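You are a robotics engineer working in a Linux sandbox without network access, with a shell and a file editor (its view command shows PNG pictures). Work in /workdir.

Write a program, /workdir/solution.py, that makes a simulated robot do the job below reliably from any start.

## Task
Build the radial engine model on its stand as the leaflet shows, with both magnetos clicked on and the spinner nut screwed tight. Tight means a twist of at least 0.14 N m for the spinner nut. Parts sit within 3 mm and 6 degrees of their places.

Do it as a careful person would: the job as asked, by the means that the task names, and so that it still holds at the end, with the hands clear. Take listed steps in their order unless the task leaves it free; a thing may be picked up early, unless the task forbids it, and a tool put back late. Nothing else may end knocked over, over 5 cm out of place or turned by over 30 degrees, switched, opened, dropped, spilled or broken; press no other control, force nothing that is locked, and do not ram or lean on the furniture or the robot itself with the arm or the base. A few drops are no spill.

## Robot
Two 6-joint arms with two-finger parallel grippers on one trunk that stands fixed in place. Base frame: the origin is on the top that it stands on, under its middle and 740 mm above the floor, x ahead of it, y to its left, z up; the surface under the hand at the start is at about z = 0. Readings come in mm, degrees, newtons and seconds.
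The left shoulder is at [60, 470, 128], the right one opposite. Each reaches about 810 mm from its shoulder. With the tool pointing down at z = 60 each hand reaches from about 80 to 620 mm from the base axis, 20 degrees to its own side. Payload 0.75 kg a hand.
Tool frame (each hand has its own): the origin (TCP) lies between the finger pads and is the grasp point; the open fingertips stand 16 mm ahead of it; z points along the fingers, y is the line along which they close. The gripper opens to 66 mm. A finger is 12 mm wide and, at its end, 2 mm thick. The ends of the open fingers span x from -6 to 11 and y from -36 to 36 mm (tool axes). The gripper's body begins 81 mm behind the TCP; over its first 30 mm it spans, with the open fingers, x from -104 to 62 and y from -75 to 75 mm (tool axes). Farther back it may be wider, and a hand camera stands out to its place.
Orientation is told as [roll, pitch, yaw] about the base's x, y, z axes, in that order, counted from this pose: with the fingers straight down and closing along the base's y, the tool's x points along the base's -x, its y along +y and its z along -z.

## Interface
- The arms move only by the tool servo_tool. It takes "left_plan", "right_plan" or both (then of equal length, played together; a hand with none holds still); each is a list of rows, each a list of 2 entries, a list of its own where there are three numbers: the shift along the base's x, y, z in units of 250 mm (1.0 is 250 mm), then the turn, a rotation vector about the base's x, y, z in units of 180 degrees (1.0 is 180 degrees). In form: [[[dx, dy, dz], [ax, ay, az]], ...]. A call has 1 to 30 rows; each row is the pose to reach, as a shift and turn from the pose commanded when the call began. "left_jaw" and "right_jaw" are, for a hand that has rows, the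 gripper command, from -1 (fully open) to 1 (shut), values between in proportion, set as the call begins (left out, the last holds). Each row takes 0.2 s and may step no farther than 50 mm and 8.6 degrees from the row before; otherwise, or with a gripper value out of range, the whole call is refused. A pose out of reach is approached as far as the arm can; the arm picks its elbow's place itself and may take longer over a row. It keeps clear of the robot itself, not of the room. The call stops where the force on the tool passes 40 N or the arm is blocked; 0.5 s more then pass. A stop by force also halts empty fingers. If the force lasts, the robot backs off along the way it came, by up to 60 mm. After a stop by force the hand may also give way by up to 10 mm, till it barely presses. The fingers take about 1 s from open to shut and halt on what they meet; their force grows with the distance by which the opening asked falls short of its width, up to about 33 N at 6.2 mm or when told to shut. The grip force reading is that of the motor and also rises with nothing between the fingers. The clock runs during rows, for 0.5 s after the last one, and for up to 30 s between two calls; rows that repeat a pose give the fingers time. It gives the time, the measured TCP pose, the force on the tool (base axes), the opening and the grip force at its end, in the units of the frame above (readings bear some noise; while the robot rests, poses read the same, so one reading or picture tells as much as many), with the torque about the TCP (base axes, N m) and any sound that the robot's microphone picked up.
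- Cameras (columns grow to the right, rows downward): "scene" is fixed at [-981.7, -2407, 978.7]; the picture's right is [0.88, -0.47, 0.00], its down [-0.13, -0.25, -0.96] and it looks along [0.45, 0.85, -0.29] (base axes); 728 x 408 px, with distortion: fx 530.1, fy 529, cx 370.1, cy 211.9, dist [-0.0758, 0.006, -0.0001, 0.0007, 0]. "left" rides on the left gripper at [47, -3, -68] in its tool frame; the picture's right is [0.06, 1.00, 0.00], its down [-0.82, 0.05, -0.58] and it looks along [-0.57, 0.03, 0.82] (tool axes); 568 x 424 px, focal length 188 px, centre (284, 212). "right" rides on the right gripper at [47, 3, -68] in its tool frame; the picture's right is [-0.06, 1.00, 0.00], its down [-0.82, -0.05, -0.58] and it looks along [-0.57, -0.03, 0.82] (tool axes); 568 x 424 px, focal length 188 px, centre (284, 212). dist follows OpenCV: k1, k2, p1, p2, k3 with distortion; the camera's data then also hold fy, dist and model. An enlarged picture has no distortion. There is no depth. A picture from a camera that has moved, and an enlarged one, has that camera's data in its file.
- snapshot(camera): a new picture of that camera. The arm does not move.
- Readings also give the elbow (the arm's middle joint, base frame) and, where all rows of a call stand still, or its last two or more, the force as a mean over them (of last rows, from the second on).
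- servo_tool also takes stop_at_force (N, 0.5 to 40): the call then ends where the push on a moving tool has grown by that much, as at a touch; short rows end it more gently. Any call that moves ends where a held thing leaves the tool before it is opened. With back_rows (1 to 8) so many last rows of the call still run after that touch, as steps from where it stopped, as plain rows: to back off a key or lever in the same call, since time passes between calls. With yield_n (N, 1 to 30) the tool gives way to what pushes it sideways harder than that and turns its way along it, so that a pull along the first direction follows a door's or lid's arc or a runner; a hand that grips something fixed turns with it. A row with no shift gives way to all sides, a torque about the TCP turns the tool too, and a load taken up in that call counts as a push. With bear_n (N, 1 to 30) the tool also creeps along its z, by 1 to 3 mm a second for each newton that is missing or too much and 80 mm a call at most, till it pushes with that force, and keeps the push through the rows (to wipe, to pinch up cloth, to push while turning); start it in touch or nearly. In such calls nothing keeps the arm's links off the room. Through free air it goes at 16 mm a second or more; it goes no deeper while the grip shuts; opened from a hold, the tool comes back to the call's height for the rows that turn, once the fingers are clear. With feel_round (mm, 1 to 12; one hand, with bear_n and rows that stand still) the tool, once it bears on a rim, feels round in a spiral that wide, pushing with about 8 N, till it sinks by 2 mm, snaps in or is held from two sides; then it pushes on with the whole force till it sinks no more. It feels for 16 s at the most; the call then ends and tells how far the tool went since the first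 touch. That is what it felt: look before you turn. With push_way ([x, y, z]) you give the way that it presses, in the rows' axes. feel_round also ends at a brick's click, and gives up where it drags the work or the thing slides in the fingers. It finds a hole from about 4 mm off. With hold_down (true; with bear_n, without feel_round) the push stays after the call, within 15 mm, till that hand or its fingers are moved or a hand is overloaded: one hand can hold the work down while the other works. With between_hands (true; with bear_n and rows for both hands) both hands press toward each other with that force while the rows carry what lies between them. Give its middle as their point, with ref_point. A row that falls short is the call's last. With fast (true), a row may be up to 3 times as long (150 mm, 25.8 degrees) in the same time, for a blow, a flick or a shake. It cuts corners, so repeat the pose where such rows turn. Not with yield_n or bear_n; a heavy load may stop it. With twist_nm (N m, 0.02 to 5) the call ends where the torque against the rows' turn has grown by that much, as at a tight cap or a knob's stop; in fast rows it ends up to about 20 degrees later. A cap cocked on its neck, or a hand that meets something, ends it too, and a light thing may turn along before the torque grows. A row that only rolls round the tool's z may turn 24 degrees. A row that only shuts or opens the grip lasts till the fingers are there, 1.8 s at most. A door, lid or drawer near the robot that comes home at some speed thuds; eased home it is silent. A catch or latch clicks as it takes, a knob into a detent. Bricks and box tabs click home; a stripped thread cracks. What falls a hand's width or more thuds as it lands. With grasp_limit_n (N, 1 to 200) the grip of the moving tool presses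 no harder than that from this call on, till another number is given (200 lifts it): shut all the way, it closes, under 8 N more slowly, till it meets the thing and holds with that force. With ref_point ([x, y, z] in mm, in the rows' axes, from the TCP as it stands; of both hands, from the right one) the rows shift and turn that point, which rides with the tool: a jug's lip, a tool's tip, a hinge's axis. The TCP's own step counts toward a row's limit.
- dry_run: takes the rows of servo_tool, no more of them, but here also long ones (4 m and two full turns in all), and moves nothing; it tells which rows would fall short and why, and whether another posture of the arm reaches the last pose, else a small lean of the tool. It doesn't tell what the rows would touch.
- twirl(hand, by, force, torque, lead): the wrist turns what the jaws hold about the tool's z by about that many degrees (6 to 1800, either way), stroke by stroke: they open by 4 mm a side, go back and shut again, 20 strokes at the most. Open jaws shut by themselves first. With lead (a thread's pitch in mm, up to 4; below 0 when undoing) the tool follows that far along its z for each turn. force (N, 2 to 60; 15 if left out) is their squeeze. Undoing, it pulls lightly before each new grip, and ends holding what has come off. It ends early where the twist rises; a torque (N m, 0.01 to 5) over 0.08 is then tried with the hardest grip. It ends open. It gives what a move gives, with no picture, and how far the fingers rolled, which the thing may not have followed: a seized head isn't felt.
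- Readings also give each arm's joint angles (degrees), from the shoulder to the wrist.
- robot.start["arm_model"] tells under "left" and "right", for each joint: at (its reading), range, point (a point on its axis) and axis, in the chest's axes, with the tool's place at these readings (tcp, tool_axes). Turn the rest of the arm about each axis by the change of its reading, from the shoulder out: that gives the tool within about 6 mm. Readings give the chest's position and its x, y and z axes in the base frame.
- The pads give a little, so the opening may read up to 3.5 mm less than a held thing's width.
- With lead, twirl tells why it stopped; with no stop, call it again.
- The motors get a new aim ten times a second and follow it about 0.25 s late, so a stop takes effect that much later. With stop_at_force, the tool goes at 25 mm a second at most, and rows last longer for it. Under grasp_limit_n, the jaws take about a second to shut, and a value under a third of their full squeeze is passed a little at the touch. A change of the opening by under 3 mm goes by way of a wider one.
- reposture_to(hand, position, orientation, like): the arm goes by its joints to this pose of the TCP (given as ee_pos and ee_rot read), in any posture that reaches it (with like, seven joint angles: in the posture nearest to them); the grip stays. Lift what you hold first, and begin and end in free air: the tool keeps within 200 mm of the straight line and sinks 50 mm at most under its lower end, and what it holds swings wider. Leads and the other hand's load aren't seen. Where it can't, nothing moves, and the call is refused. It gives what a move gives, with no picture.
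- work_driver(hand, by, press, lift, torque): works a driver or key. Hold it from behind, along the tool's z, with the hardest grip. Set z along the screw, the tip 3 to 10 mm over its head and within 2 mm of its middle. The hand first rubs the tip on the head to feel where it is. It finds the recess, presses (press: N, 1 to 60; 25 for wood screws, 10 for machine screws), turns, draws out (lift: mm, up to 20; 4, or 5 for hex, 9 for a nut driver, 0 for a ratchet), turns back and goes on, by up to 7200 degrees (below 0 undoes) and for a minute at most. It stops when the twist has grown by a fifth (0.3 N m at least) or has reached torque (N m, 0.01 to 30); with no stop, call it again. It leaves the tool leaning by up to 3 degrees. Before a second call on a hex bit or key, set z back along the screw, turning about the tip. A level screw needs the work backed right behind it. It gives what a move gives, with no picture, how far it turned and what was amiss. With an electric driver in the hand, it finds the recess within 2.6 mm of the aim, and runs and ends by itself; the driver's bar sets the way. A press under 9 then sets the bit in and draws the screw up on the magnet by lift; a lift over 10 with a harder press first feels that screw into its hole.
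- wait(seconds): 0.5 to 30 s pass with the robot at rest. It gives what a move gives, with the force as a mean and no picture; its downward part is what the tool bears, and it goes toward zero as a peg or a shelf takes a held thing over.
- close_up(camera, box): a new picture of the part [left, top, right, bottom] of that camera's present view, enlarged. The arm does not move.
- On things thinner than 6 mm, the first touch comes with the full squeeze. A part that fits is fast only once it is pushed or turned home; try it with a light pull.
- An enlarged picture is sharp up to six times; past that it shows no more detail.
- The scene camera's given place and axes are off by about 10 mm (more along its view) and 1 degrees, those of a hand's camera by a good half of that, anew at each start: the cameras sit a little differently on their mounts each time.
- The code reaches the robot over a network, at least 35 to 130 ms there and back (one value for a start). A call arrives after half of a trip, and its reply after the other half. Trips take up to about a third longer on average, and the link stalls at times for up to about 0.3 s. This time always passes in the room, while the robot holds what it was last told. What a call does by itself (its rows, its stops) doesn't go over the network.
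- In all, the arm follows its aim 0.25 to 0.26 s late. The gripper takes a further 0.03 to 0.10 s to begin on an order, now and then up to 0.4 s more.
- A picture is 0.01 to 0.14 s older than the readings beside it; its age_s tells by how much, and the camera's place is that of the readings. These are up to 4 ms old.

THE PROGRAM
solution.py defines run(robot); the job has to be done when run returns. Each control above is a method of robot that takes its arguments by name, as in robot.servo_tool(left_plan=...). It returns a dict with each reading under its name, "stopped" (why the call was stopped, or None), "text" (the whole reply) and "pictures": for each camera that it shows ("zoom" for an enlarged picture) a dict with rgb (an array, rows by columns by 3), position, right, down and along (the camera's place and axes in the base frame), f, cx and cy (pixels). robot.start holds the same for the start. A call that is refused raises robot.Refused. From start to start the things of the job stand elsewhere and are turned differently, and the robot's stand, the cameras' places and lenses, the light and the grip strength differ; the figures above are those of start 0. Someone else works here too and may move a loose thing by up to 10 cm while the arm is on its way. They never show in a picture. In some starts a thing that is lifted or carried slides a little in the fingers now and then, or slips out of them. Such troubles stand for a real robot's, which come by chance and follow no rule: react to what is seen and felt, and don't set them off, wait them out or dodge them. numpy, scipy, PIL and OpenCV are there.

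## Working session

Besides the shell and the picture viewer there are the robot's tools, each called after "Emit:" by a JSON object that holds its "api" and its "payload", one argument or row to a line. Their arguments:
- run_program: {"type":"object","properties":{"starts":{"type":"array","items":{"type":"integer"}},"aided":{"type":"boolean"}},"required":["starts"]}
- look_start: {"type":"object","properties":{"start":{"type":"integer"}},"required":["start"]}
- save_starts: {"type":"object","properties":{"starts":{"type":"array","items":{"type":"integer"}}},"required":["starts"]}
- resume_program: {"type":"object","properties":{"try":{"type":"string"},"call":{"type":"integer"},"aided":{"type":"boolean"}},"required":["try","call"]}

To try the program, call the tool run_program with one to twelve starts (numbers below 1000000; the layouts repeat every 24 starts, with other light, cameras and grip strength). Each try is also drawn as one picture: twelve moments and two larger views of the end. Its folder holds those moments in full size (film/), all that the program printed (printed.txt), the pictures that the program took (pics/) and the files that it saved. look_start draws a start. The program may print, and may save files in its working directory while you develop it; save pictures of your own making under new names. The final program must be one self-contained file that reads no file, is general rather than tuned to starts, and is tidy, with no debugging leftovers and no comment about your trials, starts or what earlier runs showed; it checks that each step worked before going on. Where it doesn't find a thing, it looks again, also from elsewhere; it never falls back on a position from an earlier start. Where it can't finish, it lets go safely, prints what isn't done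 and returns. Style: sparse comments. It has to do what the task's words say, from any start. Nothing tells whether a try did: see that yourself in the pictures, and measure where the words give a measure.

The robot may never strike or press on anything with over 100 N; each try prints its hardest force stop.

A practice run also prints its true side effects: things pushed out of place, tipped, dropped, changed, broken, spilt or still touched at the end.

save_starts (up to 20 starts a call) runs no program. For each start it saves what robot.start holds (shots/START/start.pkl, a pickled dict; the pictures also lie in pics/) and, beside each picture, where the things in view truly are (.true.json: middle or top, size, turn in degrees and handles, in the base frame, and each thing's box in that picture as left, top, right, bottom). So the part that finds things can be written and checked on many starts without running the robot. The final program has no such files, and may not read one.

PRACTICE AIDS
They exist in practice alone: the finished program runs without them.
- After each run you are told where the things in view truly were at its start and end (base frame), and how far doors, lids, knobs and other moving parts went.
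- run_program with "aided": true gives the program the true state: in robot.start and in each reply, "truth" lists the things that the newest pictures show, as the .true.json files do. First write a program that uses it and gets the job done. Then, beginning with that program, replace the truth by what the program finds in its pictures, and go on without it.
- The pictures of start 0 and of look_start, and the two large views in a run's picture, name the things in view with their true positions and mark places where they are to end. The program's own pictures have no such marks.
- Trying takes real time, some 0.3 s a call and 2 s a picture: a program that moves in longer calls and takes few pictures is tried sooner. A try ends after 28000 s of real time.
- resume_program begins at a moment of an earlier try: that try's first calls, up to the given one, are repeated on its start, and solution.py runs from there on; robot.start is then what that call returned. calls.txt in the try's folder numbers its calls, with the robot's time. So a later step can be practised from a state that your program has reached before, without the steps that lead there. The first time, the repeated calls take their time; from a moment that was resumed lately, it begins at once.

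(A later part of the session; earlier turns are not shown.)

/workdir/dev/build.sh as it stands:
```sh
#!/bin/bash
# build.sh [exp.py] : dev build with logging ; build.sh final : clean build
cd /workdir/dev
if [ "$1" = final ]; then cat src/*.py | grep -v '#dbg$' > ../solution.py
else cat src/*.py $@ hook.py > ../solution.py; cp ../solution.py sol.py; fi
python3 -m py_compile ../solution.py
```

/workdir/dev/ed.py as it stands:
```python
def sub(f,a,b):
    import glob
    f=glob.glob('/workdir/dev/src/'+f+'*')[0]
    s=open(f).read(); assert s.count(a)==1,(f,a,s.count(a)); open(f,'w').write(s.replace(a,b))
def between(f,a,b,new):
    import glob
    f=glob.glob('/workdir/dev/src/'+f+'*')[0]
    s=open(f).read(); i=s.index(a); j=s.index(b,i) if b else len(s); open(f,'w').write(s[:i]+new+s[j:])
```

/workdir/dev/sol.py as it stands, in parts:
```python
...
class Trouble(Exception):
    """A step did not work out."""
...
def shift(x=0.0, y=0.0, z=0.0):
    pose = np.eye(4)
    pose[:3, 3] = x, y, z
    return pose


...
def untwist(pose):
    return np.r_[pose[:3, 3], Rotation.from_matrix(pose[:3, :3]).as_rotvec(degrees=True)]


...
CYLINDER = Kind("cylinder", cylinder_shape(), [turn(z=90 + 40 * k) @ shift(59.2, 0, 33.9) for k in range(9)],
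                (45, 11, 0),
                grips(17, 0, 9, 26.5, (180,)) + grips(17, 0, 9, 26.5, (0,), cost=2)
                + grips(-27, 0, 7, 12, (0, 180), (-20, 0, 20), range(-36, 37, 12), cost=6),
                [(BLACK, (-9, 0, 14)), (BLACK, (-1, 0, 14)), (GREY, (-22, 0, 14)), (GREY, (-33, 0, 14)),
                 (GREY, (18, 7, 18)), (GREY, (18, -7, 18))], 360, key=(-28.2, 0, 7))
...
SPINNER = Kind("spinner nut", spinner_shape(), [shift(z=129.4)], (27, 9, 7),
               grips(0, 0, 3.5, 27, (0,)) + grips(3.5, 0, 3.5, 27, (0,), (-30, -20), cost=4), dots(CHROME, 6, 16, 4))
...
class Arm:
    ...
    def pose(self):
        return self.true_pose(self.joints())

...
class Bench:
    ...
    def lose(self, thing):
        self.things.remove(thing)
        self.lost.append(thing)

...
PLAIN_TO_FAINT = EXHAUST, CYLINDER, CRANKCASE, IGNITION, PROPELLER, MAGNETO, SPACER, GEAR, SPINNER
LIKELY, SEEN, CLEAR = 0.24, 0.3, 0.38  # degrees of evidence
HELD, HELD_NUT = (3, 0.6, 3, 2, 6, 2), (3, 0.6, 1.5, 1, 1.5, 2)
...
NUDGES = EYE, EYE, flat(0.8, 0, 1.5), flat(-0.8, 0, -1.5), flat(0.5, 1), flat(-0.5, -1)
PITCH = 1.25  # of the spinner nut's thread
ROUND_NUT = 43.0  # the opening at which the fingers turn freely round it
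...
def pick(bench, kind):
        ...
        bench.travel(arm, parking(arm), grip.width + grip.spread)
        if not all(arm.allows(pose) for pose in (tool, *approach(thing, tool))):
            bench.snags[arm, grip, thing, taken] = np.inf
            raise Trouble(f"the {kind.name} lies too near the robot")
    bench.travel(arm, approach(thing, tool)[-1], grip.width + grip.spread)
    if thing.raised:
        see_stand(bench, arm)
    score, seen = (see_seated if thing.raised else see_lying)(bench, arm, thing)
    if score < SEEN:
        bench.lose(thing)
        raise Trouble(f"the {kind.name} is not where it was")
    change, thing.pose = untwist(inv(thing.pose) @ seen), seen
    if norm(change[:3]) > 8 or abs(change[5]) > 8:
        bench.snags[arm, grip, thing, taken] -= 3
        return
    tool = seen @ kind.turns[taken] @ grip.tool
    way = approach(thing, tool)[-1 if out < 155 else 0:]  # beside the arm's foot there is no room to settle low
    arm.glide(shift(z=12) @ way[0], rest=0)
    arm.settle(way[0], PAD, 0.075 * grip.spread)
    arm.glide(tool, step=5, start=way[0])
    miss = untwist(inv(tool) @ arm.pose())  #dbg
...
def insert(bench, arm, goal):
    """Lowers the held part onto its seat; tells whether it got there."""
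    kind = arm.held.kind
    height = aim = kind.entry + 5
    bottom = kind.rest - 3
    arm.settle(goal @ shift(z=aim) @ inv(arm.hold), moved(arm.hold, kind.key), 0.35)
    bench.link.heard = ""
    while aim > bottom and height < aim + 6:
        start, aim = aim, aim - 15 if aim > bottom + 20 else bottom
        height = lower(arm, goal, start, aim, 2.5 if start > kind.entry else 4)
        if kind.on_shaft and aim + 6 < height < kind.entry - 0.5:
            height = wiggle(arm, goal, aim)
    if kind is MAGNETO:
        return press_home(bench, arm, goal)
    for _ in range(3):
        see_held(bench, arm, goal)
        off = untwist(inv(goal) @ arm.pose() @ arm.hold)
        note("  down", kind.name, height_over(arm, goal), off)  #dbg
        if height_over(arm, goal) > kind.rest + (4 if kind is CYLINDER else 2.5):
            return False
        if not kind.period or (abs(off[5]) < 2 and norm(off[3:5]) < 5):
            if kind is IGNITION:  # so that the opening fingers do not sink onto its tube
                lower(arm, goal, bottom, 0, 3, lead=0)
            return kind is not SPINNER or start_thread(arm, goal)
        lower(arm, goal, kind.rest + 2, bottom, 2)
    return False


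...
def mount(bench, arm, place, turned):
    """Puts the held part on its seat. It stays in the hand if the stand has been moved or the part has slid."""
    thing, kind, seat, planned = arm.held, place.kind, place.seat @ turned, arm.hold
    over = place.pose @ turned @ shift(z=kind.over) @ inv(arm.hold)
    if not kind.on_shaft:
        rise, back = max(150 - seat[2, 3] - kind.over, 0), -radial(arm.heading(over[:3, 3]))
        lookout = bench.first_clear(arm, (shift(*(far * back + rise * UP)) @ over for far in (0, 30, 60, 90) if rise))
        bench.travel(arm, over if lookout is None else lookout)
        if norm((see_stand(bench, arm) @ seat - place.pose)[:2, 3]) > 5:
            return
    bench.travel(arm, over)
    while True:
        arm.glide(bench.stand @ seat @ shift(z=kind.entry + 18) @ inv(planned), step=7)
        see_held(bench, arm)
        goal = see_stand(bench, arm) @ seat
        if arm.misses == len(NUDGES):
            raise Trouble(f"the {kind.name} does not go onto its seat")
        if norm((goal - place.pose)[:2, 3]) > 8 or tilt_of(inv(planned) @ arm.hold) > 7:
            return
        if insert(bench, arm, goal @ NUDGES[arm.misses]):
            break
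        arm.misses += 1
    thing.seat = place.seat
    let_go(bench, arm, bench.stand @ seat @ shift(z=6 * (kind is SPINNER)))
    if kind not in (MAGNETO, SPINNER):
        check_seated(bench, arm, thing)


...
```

```bash
cd /workdir/dev; cat > /tmp/e.py <<'E'
from ed import *
sub('80','''    if score < SEEN:
        bench.lose(thing)
        raise Trouble(f"the {kind.name} is not where it was")
    change, thing.pose = untwist(inv(thing.pose) @ seen), seen
''','''    change = untwist(inv(thing.pose) @ seen)
    if score < (FAINT if norm(change[:2]) < 3 else SEEN):
        bench.lose(thing)
        raise Trouble(f"the {kind.name} is not where it was")
    thing.pose = seen
''')
sub('70','LIKELY, SEEN, CLEAR = 0.24, 0.3, 0.38 ','FAINT, LIKELY, SEEN, CLEAR = 0.19, 0.24, 0.3, 0.38 ')
sub('80','kind.rest + (4 if kind is CYLINDER else 2.5)','kind.rest + {CYLINDER: 4, SPINNER: 5.5}.get(kind, 2.5)')
sub('80','''        if insert(bench, arm, goal @ NUDGES[arm.misses]):
''','''        creep = CREEP * kind.on_shaft * arm.pose()[:2, 2]
        if insert(bench, arm, shift(*-creep) @ goal @ NUDGES[arm.misses]):
''')
sub('80','''PITCH = 1.25''','''CREEP = 1.8  # how far a hand drifts forward as it comes down, over the sine of its lean
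PITCH = 1.25''')
E
PYTHONPATH=. python3 /tmp/e.py; awk '/PICK brass/{f=1} /PICK propeller/{f=0} f' ../runs/033_start60/notes.txt | grep -v -E 'settle|dry_run' | cut -c1-210; grep -h TIGHT ../runs/033*/notes.txt
```

```text
[c493 v135 t974] PICK brass spacer 2.03 right 0.31 [  82.51 -187.3 ] 
[c496 v136 t983]   lying brass spacer 0.67 [ 0.29 -0.3  -0.36  0.07 -0.    2.75]
[c501 v136 t996]   grasp [ 1.25  0.34 -1.3  -0.11  0.   -0.19] [ 1.24  0.35 -0.79 -0.16 -0.2   0.1 ] 16.50 21.4
[c502 v136 t998]   > servo_tool stopped in row 7 (right hand): the held thing left the tool; the commanded pose is now the measured one stopped in row 7 (right hand): the held thing left the tool; the commanded
[c502 v136 t998] TROUBLE the brass spacer is not in the fingers
[c512 v138 t1005] brass spacer [(0.49, array([ 100., -189.]))]
[c512 v138 t1005] PICK brass spacer 2.03 right 0.31 [ 100.49 -189.29] 
[c514 v139 t1009]   lying brass spacer 0.61 [-0.3  -0.49 -0.71  0.04 -0.   -0.6 ]
[c519 v139 t1020]   grasp [-0.01  0.58 -0.16  0.    0.26  0.02] [-0.15  0.23  0.26  0.18  0.26 -0.08] 16.70 20.6
[c520 v139 t1022] TROUBLE the brass spacer is not in the fingers
[c530 v141 t1028] brass spacer [(0.55, array([ 107., -201.]))]
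[c530 v141 t1028] PICK brass spacer 2.04 right 0.31 [ 107.3  -201.35] 
[c532 v142 t1032]   lying brass spacer 0.64 [-0.36 -0.74 -0.41  0.04 -0.02 -3.88]
[c536 v142 t1041]   grasp [ 0.34 -0.48  0.96 -0.13  0.17  0.01] [ 0.51 -0.82  1.34 -0.06  0.27 -0.18] 16.60 21.5
[c538 v143 t1043]   held brass spacer 16.60 0.57 [ 0.05 -0.17  0.73  0.08 -0.11 -0.  ]
[c538 v143 t1043] DELIVER 1.74 [323.26  24.48 103.4 ]
[c541 v144 t1048]   held brass spacer 16.60 0.49 [ 0.15  0.02 -0.06 -0.03  0.28  0.01]
[c542 v145 t1048]   stand (0.45517492, 997) 0.67 [ 0.14  0.06  0.33  0.14  0.27 -0.13]
[c547 v145 t1066]   lower 24.00 [-0.67  0.48 21.8   0.1   0.29  0.21] [ 5.5 11.2  1.6] 16.60
[c548 v145 t1068]   lower 9.00 [-0.46  0.4   8.6   0.1   0.19  0.24] [4.2 8.9 0.9] 16.60
[c549 v145 t1070]   lower -3.00 [ 0.34  0.36 -0.61  0.1  -0.21  0.27] [2.5 3.6 7.7] 16.60
[c550 v146 t1070]   held brass spacer 16.60 0.52 [ 0.12  0.02 -0.18  0.13  0.9  -0.02]
[c550 v146 t1070]   down brass spacer -0.46 [ 0.07  0.36 -0.46 -0.03  0.69  0.27]
[c554 v147 t1075]   seated brass spacer 0.70 [ 0.34  0.37 -0.21  0.04 -0.09  0.  ]
[c878 v211 t1656] TIGHT 0.08 [ 0.02  0.05  0.03 -0.01 -0.04  0.01 -0.03  0.04  0.21  0.29] 1872
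[c779 v192 t1522] TIGHT 0.07 [ 0.03  0.03 -0.01 -0.01  0.   -0.02  0.09  0.19  0.21  0.24] 1872
[c682 v158 t1370] TIGHT 0.07 [0.03 0.02 0.01 0.04 0.02 0.01 0.06 0.15 0.22 0.24] 1866
[c657 v152 t1322] TIGHT 0.07 [0.07 0.05 0.03 0.07 0.02 0.05 0.05 0.21 0.23 0.28] 1866
[c685 v154 t1387] TIGHT 0.09 [ 0.01  0.07  0.02 -0.02  0.01 -0.02  0.    0.12  0.21  0.28] 1866
[c755 v170 t1549] TIGHT 0.08 [ 0.03  0.01  0.01  0.02  0.02 -0.01  0.03  0.15  0.2   0.29] 1866
[c619 v146 t1208] TIGHT 0.09 [0.01 0.04 0.04 0.   0.01 0.02 0.04 0.07 0.18 0.28] 1860
[c716 v163 t1408] TIGHT 0.07 [0.01 0.02 0.01 0.03 0.11 0.09 0.1  0.16 0.21 0.3 ] 1956
[c671 v155 t1332] TIGHT 0.05 [0.04 0.03 0.04 0.04 0.03 0.11 0.13 0.19 0.25 0.23] 1878
[c671 v154 t1330] TIGHT 0.05 [ 0.07  0.08  0.01  0.01 -0.   -0.    0.1   0.12  0.23  0.24] 1860
```

```bash
cd /workdir/dev; ./build.sh; cp -r src bak/src_034; rm -rf ../runs/0[01]*/pics ../runs/02[0-5]*/pics; cat sumr.sh
```

```text
#!/bin/bash
for d in /workdir/runs/$1*; do echo "== $(basename $d) picks $(grep -c PICK $d/notes.txt) lowers $(grep -c '  down' $d/notes.txt)"; grep -E 'TROUBLE|  >|REFUSED|TIGHT|relay|real s|Error|closer' $d/notes.txt | grep -v dry_run | grep -v "None heard: snap" | cut -c1-${2:-170}; done
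```

Emit:
{"api": "run_program", "payload": {
  "starts": [61,62,63,64,66,67,69,70,71,83]
}}

```text
start 61: the program ran to its end; ended at 1360 s after 663 calls; force stops 0; side effects: none; picture: runs/034_start61/film.png
truly, at the start (base frame, mm): engine stand middle [336.0, 92.0, 69.0], turned -88.0 degrees; exhaust ring middle [414.0, -165.0, 6.0], turned -86.0 degrees; engine cylinder middle [182.0, 126.0, 15.0], turned -94.0 degrees; engine cylinder middle [65.0, 185.0, 15.0], turned -46.0 degrees; engine cylinder middle [213.0, 327.0, 15.0], turned -40.0 degrees; engine cylinder middle [149.0, 34.0, 15.0], turned 64.0 degrees; engine cylinder middle [459.0, 389.0, 15.0], turned -90.0 degrees; engine cylinder middle [522.0, 360.0, 15.0], turned -124.0 degrees; engine cylinder middle [469.0, 225.0, 15.0], turned 1.0 degrees; engine cylinder middle [442.0, 520.0, 15.0], turned -165.0 degrees; engine cylinder middle [318.0, 251.0, 15.0], turned -164.0 degrees; front crankcase middle [265.0, -85.0, 15.0], turned -90.0 degrees; ignition ring middle [114.0, -237.0, 10.0], turned -42.0 degrees; gear housing middle [285.0, 436.0, 11.0], turned 163.0 degrees; brass spacer middle [632.0, -186.0, 6.0], turned 85.0 degrees; wooden propeller middle [471.0, 66.0, 7.0], turned -84.0 degrees
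truly, at the end (base frame, mm): engine stand middle [335.0, 94.0, 69.0], turned -88.0 degrees; exhaust ring middle [335.0, 94.0, 28.0], turned -55.0 degrees; engine cylinder middle [279.0, 112.0, 49.0], turned 161.0 degrees; engine cylinder middle [344.0, 153.0, 49.0], turned 81.0 degrees; engine cylinder middle [281.0, 72.0, 49.0], turned -158.0 degrees; engine cylinder middle [382.0, 58.0, 49.0], turned -38.0 degrees; engine cylinder middle [379.0, 134.0, 49.0], turned 42.0 degrees; engine cylinder middle [308.0, 42.0, 49.0], turned -118.0 degrees; engine cylinder middle [304.0, 144.0, 49.0], turned 122.0 degrees; engine cylinder middle [394.0, 96.0, 49.0], turned 2.0 degrees; engine cylinder middle [348.0, 37.0, 49.0], turned -78.0 degrees; front crankcase middle [335.0, 94.0, 67.0], turned -87.0 degrees; ignition ring middle [336.0, 95.0, 70.0], turned 92.0 degrees; gear housing middle [335.0, 94.0, 93.0], turned 121.0 degrees; brass spacer middle [336.0, 94.0, 110.0], turned 80.0 degrees; wooden propeller middle [336.0, 95.0, 123.0], turned -87.0 degrees
Setback: the fingers did not shut on the brass spacer as they should.
The engine is built, and the spinner nut is tightened to about 0.20 N m.

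start 62: the program ran to its end; ended at 1521 s after 723 calls; force stops 0; side effects: none; picture: runs/034_start62/film.png
truly, at the start (base frame, mm): engine stand middle [332.0, 27.0, 69.0], turned -90.0 degrees; exhaust ring middle [413.0, -214.0, 6.0], turned -85.0 degrees; engine cylinder middle [133.0, 169.0, 15.0], turned -147.0 degrees; engine cylinder middle [551.0, 309.0, 15.0], turned -129.0 degrees; engine cylinder middle [283.0, 472.0, 15.0], turned -134.0 degrees; engine cylinder middle [311.0, 242.0, 15.0], turned 88.0 degrees; engine cylinder middle [377.0, 267.0, 15.0], turned -68.0 degrees; engine cylinder middle [311.0, 393.0, 15.0], turned 167.0 degrees; engine cylinder middle [421.0, 344.0, 15.0], turned 179.0 degrees; engine cylinder middle [161.0, 252.0, 15.0], turned -165.0 degrees; engine cylinder middle [456.0, 247.0, 15.0], turned 131.0 degrees; front crankcase middle [137.0, -42.0, 15.0], turned -71.0 degrees; ignition ring middle [127.0, -237.0, 10.0], turned 77.0 degrees; gear housing middle [160.0, 364.0, 11.0], turned -153.0 degrees; brass spacer middle [569.0, -223.0, 6.0], turned -169.0 degrees; wooden propeller middle [470.0, 78.0, 7.0], turned -84.0 degrees
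truly, at the end (base frame, mm): engine stand middle [332.0, 27.0, 69.0], turned -90.0 degrees; exhaust ring middle [332.0, 27.0, 28.0], turned -59.0 degrees; engine cylinder middle [342.0, 85.0, 49.0], turned 80.0 degrees; engine cylinder middle [303.0, 78.0, 49.0], turned 120.0 degrees; engine cylinder middle [377.0, 65.0, 49.0], turned 39.0 degrees; engine cylinder middle [342.0, -31.0, 49.0], turned -80.0 degrees; engine cylinder middle [277.0, 48.0, 49.0], turned 160.0 degrees; engine cylinder middle [302.0, -24.0, 49.0], turned -120.0 degrees; engine cylinder middle [391.0, 27.0, 49.0], turned 0.0 degrees; engine cylinder middle [277.0, 7.0, 49.0], turned -160.0 degrees; engine cylinder middle [377.0, -11.0, 49.0], turned -40.0 degrees; front crankcase middle [332.0, 28.0, 67.0], turned -91.0 degrees; ignition ring middle [332.0, 28.0, 70.0], turned -90.0 degrees; gear housing middle [332.0, 27.0, 93.0], turned -62.0 degrees; brass spacer middle [332.0, 28.0, 110.0], turned 161.0 degrees; wooden propeller middle [332.0, 27.0, 123.0], turned -90.0 degrees
Setback: the fingers did not shut on the cylinder as they should.
Setback: the fingers did not get round the gear housing.
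The engine is built, and the spinner nut is tightened to about 0.26 N m.

start 63: the program ran to its end; ended at 1432 s after 712 calls; force stops 0; side effects: none; picture: runs/034_start63/film.png
truly, at the start (base frame, mm): engine stand middle [343.0, 41.0, 69.0], turned -90.0 degrees; exhaust ring middle [435.0, -177.0, 6.0], turned -89.0 degrees; engine cylinder middle [318.0, 224.0, 15.0], turned -20.0 degrees; engine cylinder middle [375.0, 306.0, 15.0], turned 167.0 degrees; engine cylinder middle [461.0, 446.0, 15.0], turned 2.0 degrees; engine cylinder middle [366.0, 168.0, 15.0], turned -6.0 degrees; engine cylinder middle [196.0, 205.0, 15.0], turned -126.0 degrees; engine cylinder middle [188.0, 132.0, 15.0], turned 174.0 degrees; engine cylinder middle [616.0, 289.0, 15.0], turned 13.0 degrees; engine cylinder middle [467.0, 214.0, 15.0], turned 10.0 degrees; engine cylinder middle [225.0, 349.0, 15.0], turned 22.0 degrees; front crankcase middle [138.0, -50.0, 15.0], turned 15.0 degrees; ignition ring middle [215.0, -200.0, 10.0], turned -88.0 degrees; gear housing middle [277.0, 473.0, 11.0], turned 9.0 degrees; brass spacer middle [552.0, -228.0, 6.0], turned 179.0 degrees; wooden propeller middle [478.0, 45.0, 7.0], turned -88.0 degrees
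truly, at the end (base frame, mm): engine stand middle [342.0, 43.0, 69.0], turned -90.0 degrees; exhaust ring middle [342.0, 44.0, 28.0], turned -64.0 degrees; engine cylinder middle [352.0, 101.0, 49.0], turned 80.0 degrees; engine cylinder middle [401.0, 43.0, 49.0], turned 0.0 degrees; engine cylinder middle [287.0, 63.0, 49.0], turned 160.0 degrees; engine cylinder middle [287.0, 23.0, 49.0], turned -160.0 degrees; engine cylinder middle [388.0, 6.0, 49.0], turned -40.0 degrees; engine cylinder middle [353.0, -15.0, 49.0], turned -80.0 degrees; engine cylinder middle [312.0, 94.0, 49.0], turned 120.0 degrees; engine cylinder middle [387.0, 81.0, 49.0], turned 40.0 degrees; engine cylinder middle [313.0, -8.0, 49.0], turned -120.0 degrees; front crankcase middle [342.0, 44.0, 67.0], turned 89.0 degrees; ignition ring middle [341.0, 44.0, 70.0], turned 89.0 degrees; gear housing middle [342.0, 44.0, 93.0], turned -50.0 degrees; wooden propeller middle [343.0, 43.0, 123.0], turned -90.0 degrees; magneto middle [342.0, 15.0, 79.0], turned 136.0 degrees
The engine is built, and the spinner nut is tightened to about 0.25 N m.

start 64: the program ran to its end; ended at 1465 s after 696 calls; force stops 0; side effects: none; picture: runs/034_start64/film.png
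truly, at the start (base frame, mm): engine stand middle [325.0, 40.0, 69.0], turned -89.0 degrees; exhaust ring middle [430.0, -169.0, 6.0], turned -93.0 degrees; engine cylinder middle [247.0, 184.0, 15.0], turned -3.0 degrees; engine cylinder middle [355.0, 201.0, 15.0], turned 168.0 degrees; engine cylinder middle [113.0, 257.0, 15.0], turned -91.0 degrees; engine cylinder middle [126.0, 57.0, 15.0], turned -74.0 degrees; engine cylinder middle [238.0, 262.0, 15.0], turned -155.0 degrees; engine cylinder middle [285.0, 339.0, 15.0], turned 13.0 degrees; engine cylinder middle [603.0, 325.0, 15.0], turned 63.0 degrees; engine cylinder middle [387.0, 270.0, 15.0], turned -21.0 degrees; engine cylinder middle [490.0, 239.0, 15.0], turned 118.0 degrees; front crankcase middle [162.0, -59.0, 15.0], turned -12.0 degrees; ignition ring middle [176.0, -277.0, 10.0], turned 88.0 degrees; gear housing middle [385.0, 476.0, 11.0], turned -152.0 degrees; brass spacer middle [240.0, -153.0, 6.0], turned 139.0 degrees; wooden propeller middle [467.0, 53.0, 7.0], turned -102.0 degrees
truly, at the end (base frame, mm): engine stand middle [326.0, 40.0, 69.0], turned -90.0 degrees; exhaust ring middle [326.0, 41.0, 28.0], turned -65.0 degrees; engine cylinder middle [297.0, -11.0, 49.0], turned -120.0 degrees; engine cylinder middle [384.0, 40.0, 49.0], turned 0.0 degrees; engine cylinder middle [296.0, 91.0, 49.0], turned 120.0 degrees; engine cylinder middle [270.0, 60.0, 49.0], turned 159.0 degrees; engine cylinder middle [336.0, -18.0, 49.0], turned -80.0 degrees; engine cylinder middle [271.0, 20.0, 49.0], turned -160.0 degrees; engine cylinder middle [371.0, 78.0, 49.0], turned 40.0 degrees; engine cylinder middle [336.0, 98.0, 49.0], turned 80.0 degrees; engine cylinder middle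 [371.0, 2.0, 49.0], turned -40.0 degrees; front crankcase middle [326.0, 40.0, 67.0], turned 91.0 degrees; ignition ring middle [326.0, 41.0, 70.0], turned -90.0 degrees; gear housing middle [326.0, 40.0, 93.0], turned 147.0 degrees; wooden propeller middle [326.0, 40.0, 123.0], turned -90.0 degrees; spinner nut middle [326.0, 40.0, 145.0], turned -82.0 degrees
Setback: the cylinder is not where it was.
The engine is built, and the spinner nut is tightened to about 0.26 N m.

start 66: the program ran to its end; ended at 916 s after 423 calls; force stops 0; side effects: none; picture: runs/034_start66/film.png
truly, at the start (base frame, mm): engine stand middle [330.0, 80.0, 69.0], turned -90.0 degrees; exhaust ring middle [430.0, -130.0, 6.0], turned -90.0 degrees; engine cylinder middle [96.0, 209.0, 15.0], turned 75.0 degrees; engine cylinder middle [199.0, 331.0, 15.0], turned 18.0 degrees; engine cylinder middle [404.0, 348.0, 15.0], turned 89.0 degrees; engine cylinder middle [312.0, 244.0, 15.0], turned 14.0 degrees; engine cylinder middle [565.0, 430.0, 15.0], turned -119.0 degrees; engine cylinder middle [238.0, 451.0, 15.0], turned 85.0 degrees; engine cylinder middle [406.0, 230.0, 15.0], turned 137.0 degrees; engine cylinder middle [302.0, 395.0, 15.0], turned -114.0 degrees; engine cylinder middle [489.0, 237.0, 15.0], turned -106.0 degrees; front crankcase middle [261.0, -86.0, 15.0], turned 6.0 degrees; ignition ring middle [184.0, -210.0, 10.0], turned -95.0 degrees; gear housing middle [191.0, 27.0, 11.0], turned 165.0 degrees; brass spacer middle [565.0, -190.0, 6.0], turned 122.0 degrees; wooden propeller middle [482.0, 69.0, 7.0], turned -89.0 degrees
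truly, at the end (base frame, mm): engine stand middle [330.0, 80.0, 69.0], turned -90.0 degrees; exhaust ring middle [330.0, 81.0, 28.0], turned -73.0 degrees; engine cylinder middle [340.0, 22.0, 49.0], turned -80.0 degrees; engine cylinder middle [275.0, 60.0, 49.0], turned -160.0 degrees; engine cylinder middle [376.0, 118.0, 49.0], turned 40.0 degrees; engine cylinder middle [275.0, 101.0, 49.0], turned 159.0 degrees; engine cylinder middle [301.0, 131.0, 49.0], turned 120.0 degrees; engine cylinder middle [375.0, 42.0, 49.0], turned -40.0 degrees; engine cylinder middle [389.0, 80.0, 49.0], turned 0.0 degrees; engine cylinder middle [301.0, 29.0, 49.0], turned -120.0 degrees; engine cylinder middle [341.0, 138.0, 49.0], turned 80.0 degrees; front crankcase middle [330.0, 80.0, 67.0], turned -91.0 degrees; ignition ring middle [331.0, 81.0, 70.0], turned -90.0 degrees; gear housing middle [191.0, 27.0, 11.0], turned 165.0 degrees; brass spacer middle [565.0, -190.0, 6.0], turned 122.0 degrees; wooden propeller middle [482.0, 69.0, 7.0], turned -89.0 degrees
was found to mount the magneto.
Setback: no way was found to mount the magneto.
Setback: no way was found to mount the magneto.
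Setback: no way was found to mount the magneto.
Setback: no way was found to mount the magneto.
Setback: no way was found to mount the magneto.
Setback: no way was found to mount the magneto.
Setback: no way was found to mount the magneto.
Setback: no way was found to mount the magneto.
Setback: no way was found to mount the magneto.
Setback: no way was found to mount the magneto.
Setback: no way was found to mount the magneto.
Setback: no way was found to mount the magneto.
Setback: no way was found to mount the magneto.
Setback: no way was found to mount the magneto.
Setback: no way was found to mount the magneto.
Setback: no way was found to mount the magneto.
Setback: no way was found to mount the magneto.
Setback: no way was found to mount the magneto.
Setback: no way was found to mount the magneto.
Setback: no way was found to mount the magneto.
Setback: no way was found to mount the magneto.
Setback: no way was found to mount the magneto.
Setback: no way was found to mount the magneto.
Setback: no way was found to mount the magneto.
Setback: no way was found to mount the magneto.
Setback: no way was found to mount the magneto.
Setback: no way was found to mount the magneto.
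Setback: no way was found to mount the magneto.
Setback: no way was found to mount the magneto.
Setback: no way was found to mount the magneto.
Setback: no way was found to mount the magneto.
Setback: no way was found to mount the magneto.
Setback: no way was found to mount the magneto.
Setback: no way was found to mount the magneto.
Setback: no way was found to mount the magneto.
Setback: no way was found to mount the magneto.
Setback: no way was found to mount the magneto.
Setback: no way was found to mount the magneto.
Setback: no way was found to mount the magneto.
Setback: no way was found to mount the magneto.
Setback: no way was found to mount the magneto.
Setback: no way was found to mount the magneto.
Setback: no way was found to mount the magneto.
Setback: no way was found to mount the magneto.
Setback: no way was found to mount the magneto.
Setback: no way was found to mount the magneto.
Setback: no way was found to mount the magneto.
Stopped: no way was found to mount the magneto. Not done: mounting the magneto, mounting the gear housing, mounting the brass spacer, mounting the propeller, mounting the spinner nut, tightening the spinner nut.

start 67: the program ran to its end; ended at 1504 s after 749 calls; force stops 0; side effects: none; picture: runs/034_start67/film.png
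truly, at the start (base frame, mm): engine stand middle [162.0, 102.0, 69.0], turned 176.0 degrees; exhaust ring middle [430.0, -130.0, 6.0], turned -90.0 degrees; engine cylinder middle [177.0, 294.0, 15.0], turned 77.0 degrees; engine cylinder middle [275.0, 261.0, 15.0], turned -32.0 degrees; engine cylinder middle [197.0, 430.0, 15.0], turned -115.0 degrees; engine cylinder middle [373.0, 68.0, 15.0], turned 33.0 degrees; engine cylinder middle [405.0, 376.0, 15.0], turned 46.0 degrees; engine cylinder middle [308.0, 351.0, 15.0], turned -154.0 degrees; engine cylinder middle [568.0, 353.0, 15.0], turned -108.0 degrees; engine cylinder middle [407.0, 301.0, 15.0], turned -2.0 degrees; engine cylinder middle [323.0, 467.0, 15.0], turned -103.0 degrees; front crankcase middle [228.0, -63.0, 15.0], turned -107.0 degrees; ignition ring middle [270.0, -208.0, 10.0], turned -89.0 degrees; gear housing middle [454.0, 490.0, 11.0], turned 27.0 degrees; brass spacer middle [503.0, -289.0, 6.0], turned 102.0 degrees; wooden propeller middle [490.0, 119.0, 7.0], turned -90.0 degrees
truly, at the end (base frame, mm): engine stand middle [162.0, 104.0, 69.0], turned 177.0 degrees; exhaust ring middle [162.0, 105.0, 28.0], turned -62.0 degrees; engine cylinder middle [122.0, 61.0, 49.0], turned -133.0 degrees; engine cylinder middle [158.0, 46.0, 49.0], turned -93.0 degrees; engine cylinder middle [145.0, 161.0, 49.0], turned 107.0 degrees; engine cylinder middle [103.0, 97.0, 49.0], turned -173.0 degrees; engine cylinder middle [214.0, 130.0, 49.0], turned 26.0 degrees; engine cylinder middle [197.0, 57.0, 49.0], turned -53.0 degrees; engine cylinder middle [112.0, 136.0, 49.0], turned 147.0 degrees; engine cylinder middle [185.0, 158.0, 49.0], turned 68.0 degrees; engine cylinder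 middle [219.0, 90.0, 49.0], turned -14.0 degrees; front crankcase middle [161.0, 104.0, 67.0], turned 177.0 degrees; ignition ring middle [161.0, 105.0, 70.0], turned -3.0 degrees; gear housing middle [162.0, 104.0, 93.0], turned -21.0 degrees; brass spacer middle [162.0, 104.0, 110.0], turned 163.0 degrees; wooden propeller middle [162.0, 104.0, 123.0], turned 177.0 degrees
Setback: the exhaust ring is not where it was.
The engine is built, and the spinner nut is tightened to about 0.25 N m.

start 69: the program ran to its end; ended at 1295 s after 666 calls; force stops 0; side effects: none; picture: runs/034_start69/film.png
truly, at the start (base frame, mm): engine stand middle [320.0, 72.0, 69.0], turned -87.0 degrees; exhaust ring middle [431.0, -146.0, 6.0], turned -94.0 degrees; engine cylinder middle [365.0, 458.0, 15.0], turned 164.0 degrees; engine cylinder middle [161.0, 149.0, 15.0], turned 3.0 degrees; engine cylinder middle [527.0, 437.0, 15.0], turned 43.0 degrees; engine cylinder middle [138.0, 27.0, 15.0], turned -109.0 degrees; engine cylinder middle [63.0, 273.0, 15.0], turned 77.0 degrees; engine cylinder middle [420.0, 379.0, 15.0], turned -97.0 degrees; engine cylinder middle [471.0, 318.0, 15.0], turned -88.0 degrees; engine cylinder middle [283.0, 217.0, 15.0], turned 155.0 degrees; engine cylinder middle [376.0, 241.0, 15.0], turned -97.0 degrees; front crankcase middle [263.0, -92.0, 15.0], turned -83.0 degrees; ignition ring middle [235.0, -258.0, 10.0], turned 156.0 degrees; gear housing middle [553.0, 353.0, 11.0], turned 132.0 degrees; brass spacer middle [413.0, -312.0, 6.0], turned -38.0 degrees; wooden propeller middle [448.0, 135.0, 7.0], turned -91.0 degrees
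truly, at the end (base frame, mm): engine stand middle [320.0, 72.0, 69.0], turned -87.0 degrees; exhaust ring middle [320.0, 72.0, 28.0], turned -73.0 degrees; engine cylinder middle [294.0, 19.0, 49.0], turned -117.0 degrees; engine cylinder middle [333.0, 14.0, 49.0], turned -78.0 degrees; engine cylinder middle [328.0, 130.0, 49.0], turned 82.0 degrees; engine cylinder middle [264.0, 89.0, 49.0], turned 162.0 degrees; engine cylinder middle [289.0, 121.0, 49.0], turned 122.0 degrees; engine cylinder middle [367.0, 36.0, 49.0], turned -37.0 degrees; engine cylinder middle [364.0, 111.0, 49.0], turned 42.0 degrees; engine cylinder middle [380.0, 74.0, 49.0], turned 3.0 degrees; engine cylinder middle [266.0, 48.0, 49.0], turned -156.0 degrees; front crankcase middle [321.0, 72.0, 67.0], turned -87.0 degrees; ignition ring middle [321.0, 72.0, 70.0], turned -87.0 degrees; gear housing middle [321.0, 72.0, 93.0], turned 89.0 degrees; wooden propeller middle [321.0, 72.0, 123.0], turned -87.0 degrees; magneto middle [322.0, 43.0, 79.0], turned -6.0 degrees
The engine is built, and the spinner nut is tightened to about 0.25 N m.

start 70: the program ran to its end; ended at 1243 s after 640 calls; force stops 0; side effects: none; picture: runs/034_start70/film.png
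truly, at the start (base frame, mm): engine stand middle [222.0, 60.0, 69.0], turned -8.0 degrees; exhaust ring middle [412.0, -224.0, 6.0], turned -102.0 degrees; engine cylinder middle [254.0, 215.0, 15.0], turned 163.0 degrees; engine cylinder middle [416.0, 489.0, 15.0], turned -112.0 degrees; engine cylinder middle [123.0, 317.0, 15.0], turned -4.0 degrees; engine cylinder middle [400.0, 23.0, 15.0], turned 103.0 degrees; engine cylinder middle [253.0, 416.0, 15.0], turned -118.0 degrees; engine cylinder middle [509.0, 403.0, 15.0], turned 53.0 degrees; engine cylinder middle [459.0, 165.0, 15.0], turned 3.0 degrees; engine cylinder middle [379.0, 371.0, 15.0], turned -20.0 degrees; engine cylinder middle [467.0, 276.0, 15.0], turned 108.0 degrees; front crankcase middle [208.0, -114.0, 15.0], turned -63.0 degrees; ignition ring middle [180.0, -312.0, 10.0], turned 123.0 degrees; gear housing middle [374.0, 261.0, 11.0], turned 128.0 degrees; brass spacer middle [557.0, -265.0, 6.0], turned -144.0 degrees; wooden propeller middle [474.0, 21.0, 7.0], turned -102.0 degrees
truly, at the end (base frame, mm): engine stand middle [222.0, 62.0, 69.0], turned -7.0 degrees; exhaust ring middle [221.0, 61.0, 28.0], turned -69.0 degrees; engine cylinder middle [229.0, 120.0, 49.0], turned 83.0 degrees; engine cylinder middle [167.0, 38.0, 49.0], turned -157.0 degrees; engine cylinder middle [235.0, 4.0, 49.0], turned -77.0 degrees; engine cylinder middle [269.0, 26.0, 49.0], turned -37.0 degrees; engine cylinder middle [280.0, 64.0, 49.0], turned 2.0 degrees; engine cylinder middle [265.0, 101.0, 49.0], turned 42.0 degrees; engine cylinder middle [165.0, 78.0, 49.0], turned 164.0 degrees; engine cylinder middle [190.0, 111.0, 49.0], turned 123.0 degrees; engine cylinder middle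 [195.0, 9.0, 49.0], turned -116.0 degrees; front crankcase middle [222.0, 62.0, 67.0], turned -7.0 degrees; ignition ring middle [222.0, 63.0, 70.0], turned 173.0 degrees; gear housing middle [222.0, 61.0, 93.0], turned 108.0 degrees; wooden propeller middle [222.0, 62.0, 123.0], turned -7.0 degrees; magneto middle [193.0, 65.0, 79.0], turned -85.0 degrees
The engine is built, and the spinner nut is tightened to about 0.23 N m.

start 71: the program ran to its end; ended at 1335 s after 679 calls; force stops 0; side effects: none; picture: runs/034_start71/film.png
truly, at the start (base frame, mm): engine stand middle [330.0, 80.0, 69.0], turned -90.0 degrees; exhaust ring middle [391.0, -164.0, 6.0], turned -98.0 degrees; engine cylinder middle [258.0, 235.0, 15.0], turned 2.0 degrees; engine cylinder middle [173.0, 147.0, 15.0], turned -107.0 degrees; engine cylinder middle [289.0, 397.0, 15.0], turned -9.0 degrees; engine cylinder middle [413.0, 462.0, 15.0], turned 39.0 degrees; engine cylinder middle [232.0, 316.0, 15.0], turned 94.0 degrees; engine cylinder middle [345.0, 281.0, 15.0], turned 60.0 degrees; engine cylinder middle [445.0, 262.0, 15.0], turned 125.0 degrees; engine cylinder middle [515.0, 385.0, 15.0], turned 36.0 degrees; engine cylinder middle [78.0, 349.0, 15.0], turned 17.0 degrees; front crankcase middle [158.0, 26.0, 15.0], turned 137.0 degrees; ignition ring middle [167.0, -146.0, 10.0], turned 21.0 degrees; gear housing middle [93.0, 282.0, 11.0], turned 69.0 degrees; brass spacer middle [542.0, -208.0, 6.0], turned 113.0 degrees; wooden propeller middle [478.0, 96.0, 7.0], turned -97.0 degrees
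truly, at the end (base frame, mm): engine stand middle [331.0, 80.0, 69.0], turned -91.0 degrees; exhaust ring middle [331.0, 80.0, 28.0], turned -72.0 degrees; engine cylinder middle [341.0, 21.0, 49.0], turned -81.0 degrees; engine cylinder middle [276.0, 100.0, 49.0], turned 159.0 degrees; engine cylinder middle [275.0, 60.0, 49.0], turned -160.0 degrees; engine cylinder middle [342.0, 137.0, 49.0], turned 78.0 degrees; engine cylinder middle [301.0, 29.0, 49.0], turned -121.0 degrees; engine cylinder middle [377.0, 116.0, 49.0], turned 38.0 degrees; engine cylinder middle [390.0, 79.0, 49.0], turned -1.0 degrees; engine cylinder middle [375.0, 41.0, 49.0], turned -41.0 degrees; engine cylinder middle [302.0, 131.0, 49.0], turned 119.0 degrees; front crankcase middle [331.0, 80.0, 67.0], turned 89.0 degrees; ignition ring middle [332.0, 79.0, 70.0], turned 89.0 degrees; gear housing middle [331.0, 79.0, 93.0], turned 97.0 degrees; brass spacer middle [331.0, 80.0, 110.0], turned 155.0 degrees; wooden propeller middle [331.0, 80.0, 123.0], turned -91.0 degrees
Setback: the cylinder lies too near the robot.
Setback: the cylinder lies too near the robot.
Setback: the cylinder lies too near the robot.
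The engine is built, and the spinner nut is tightened to about 0.26 N m.

start 83: the program ran to its end; ended at 1335 s after 656 calls; force stops 0; side effects: none; picture: runs/034_start83/film.png
truly, at the start (base frame, mm): engine stand middle [331.0, 67.0, 69.0], turned -91.0 degrees; exhaust ring middle [430.0, -130.0, 6.0], turned -90.0 degrees; engine cylinder middle [387.0, 374.0, 15.0], turned -6.0 degrees; engine cylinder middle [288.0, 254.0, 15.0], turned 155.0 degrees; engine cylinder middle [138.0, 70.0, 15.0], turned -165.0 degrees; engine cylinder middle [284.0, 362.0, 15.0], turned -3.0 degrees; engine cylinder middle [86.0, 171.0, 15.0], turned -41.0 degrees; engine cylinder middle [176.0, 238.0, 15.0], turned 71.0 degrees; engine cylinder middle [391.0, 205.0, 15.0], turned 30.0 degrees; engine cylinder middle [481.0, 319.0, 15.0], turned -98.0 degrees; engine cylinder middle [576.0, 376.0, 15.0], turned 157.0 degrees; front crankcase middle [265.0, -85.0, 15.0], turned -90.0 degrees; ignition ring middle [166.0, -213.0, 10.0], turned -89.0 degrees; gear housing middle [257.0, 521.0, 11.0], turned 132.0 degrees; brass spacer middle [540.0, -265.0, 6.0], turned -121.0 degrees; wooden propeller middle [494.0, 85.0, 7.0], turned -93.0 degrees
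truly, at the end (base frame, mm): engine stand middle [331.0, 67.0, 69.0], turned -91.0 degrees; exhaust ring middle [332.0, 67.0, 28.0], turned -68.0 degrees; engine cylinder middle [376.0, 28.0, 49.0], turned -41.0 degrees; engine cylinder middle [390.0, 65.0, 49.0], turned -1.0 degrees; engine cylinder middle [276.0, 48.0, 49.0], turned -161.0 degrees; engine cylinder middle [303.0, 119.0, 49.0], turned 119.0 degrees; engine cylinder middle [277.0, 88.0, 49.0], turned 158.0 degrees; engine cylinder middle [301.0, 16.0, 49.0], turned -121.0 degrees; engine cylinder middle [343.0, 125.0, 49.0], turned 78.0 degrees; engine cylinder middle [378.0, 104.0, 49.0], turned 38.0 degrees; engine cylinder middle [340.0, 9.0, 49.0], turned -81.0 degrees; front crankcase middle [331.0, 67.0, 67.0], turned -91.0 degrees; ignition ring middle [331.0, 68.0, 70.0], turned -92.0 degrees; gear housing middle [332.0, 66.0, 93.0], turned 59.0 degrees; brass spacer middle [331.0, 66.0, 110.0], turned -73.0 degrees; wooden propeller middle [332.0, 67.0, 123.0], turned -91.0 degrees
The engine is built, and the spinner nut is tightened to about 0.22 N m.
```

```bash
cd /workdir/dev; ls ../runs | tail -30; grep -E 'magneto|TROUBLE' ../runs/034_start66/notes.txt | head -40; wc -l src/*
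```

```text
029_start50
029_start51
029_start52
029_start53
029_start59
029_start65
029_start68
030_start65
031_start59
032_start59
033_start50
033_start52
033_start54
033_start55
033_start56
033_start57
033_start58
033_start60
033_start65
033_start68
034_start61
034_start62
034_start63
034_start64
034_start66
034_start67
034_start69
034_start70
034_start71
034_start83
[c84 v23 t110] magneto [(0.75, array([ 344., -267.])), (0.6, array([ 689., -162.]))]
[c402 v108 t838] PICK magneto 4.11 right 2.42 [ 343.79 -267.01] 
[c404 v109 t844]   lying magneto 0.86 [-0.45  0.6  -0.94  0.03 -0.06  4.73]
[c410 v110 t855]   held magneto 14.80 0.84 [-0.24  0.37  0.76 -0.03  0.15 -0.05]
[c415 v112 t864]   held magneto 14.80 0.84 [ 0.21 -0.05 -0.25  0.16  0.22 -0.08]
[c422 v113 t879] TROUBLE no way was found to mount the magneto
[c422 v113 t879] TROUBLE no way was found to mount the magneto
[c422 v113 t879] TROUBLE no way was found to mount the magneto
[c422 v113 t879] TROUBLE no way was found to mount the magneto
[c422 v113 t879] TROUBLE no way was found to mount the magneto
[c422 v113 t879] TROUBLE no way was found to mount the magneto
[c422 v113 t879] TROUBLE no way was found to mount the magneto
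[c422 v113 t879] TROUBLE no way was found to mount the magneto
[c422 v113 t879] TROUBLE no way was found to mount the magneto
[c422 v113 t879] TROUBLE no way was found to mount the magneto
[c422 v113 t879] TROUBLE no way was found to mount the magneto
[c422 v113 t879] TROUBLE no way was found to mount the magneto
[c422 v113 t879] TROUBLE no way was found to mount the magneto
[c422 v113 t879] TROUBLE no way was found to mount the magneto
[c422 v113 t879] TROUBLE no way was found to mount the magneto
[c422 v113 t879] TROUBLE no way was found to mount the magneto
[c422 v113 t879] TROUBLE no way was found to mount the magneto
[c422 v113 t879] TROUBLE no way was found to mount the magneto
[c422 v113 t879] TROUBLE no way was found to mount the magneto
[c422 v113 t879] TROUBLE no way was found to mount the magneto
[c422 v113 t879] TROUBLE no way was found to mount the magneto
[c422 v113 t879] TROUBLE no way was found to mount the magneto
[c422 v113 t879] TROUBLE no way was found to mount the magneto
[c422 v113 t879] TROUBLE no way was found to mount the magneto
[c422 v113 t879] TROUBLE no way was found to mount the magneto
[c422 v113 t879] TROUBLE no way was found to mount the magneto
[c422 v113 t879] TROUBLE no way was found to mount the magneto
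[c422 v113 t879] TROUBLE no way was found to mount the magneto
[c422 v113 t879] TROUBLE no way was found to mount the magneto
[c422 v113 t879] TROUBLE no way was found to mount the magneto
[c422 v113 t879] TROUBLE no way was found to mount the magneto
[c422 v113 t879] TROUBLE no way was found to mount the magneto
[c422 v113 t879] TROUBLE no way was found to mount the magneto
[c422 v113 t879] TROUBLE no way was found to mount the magneto
[c422 v113 t879] TROUBLE no way was found to mount the magneto
   84 src/10_geom.py
  121 src/20_shape.py
  144 src/25_parts.py
   99 src/27_kinds.py
  167 src/30_view.py
  162 src/35_find.py
  255 src/40_arm.py
  196 src/60_bench.py
  116 src/65_calib.py
  159 src/70_survey.py
  123 src/75_plan.py
  404 src/80_work.py
 2030 total
```

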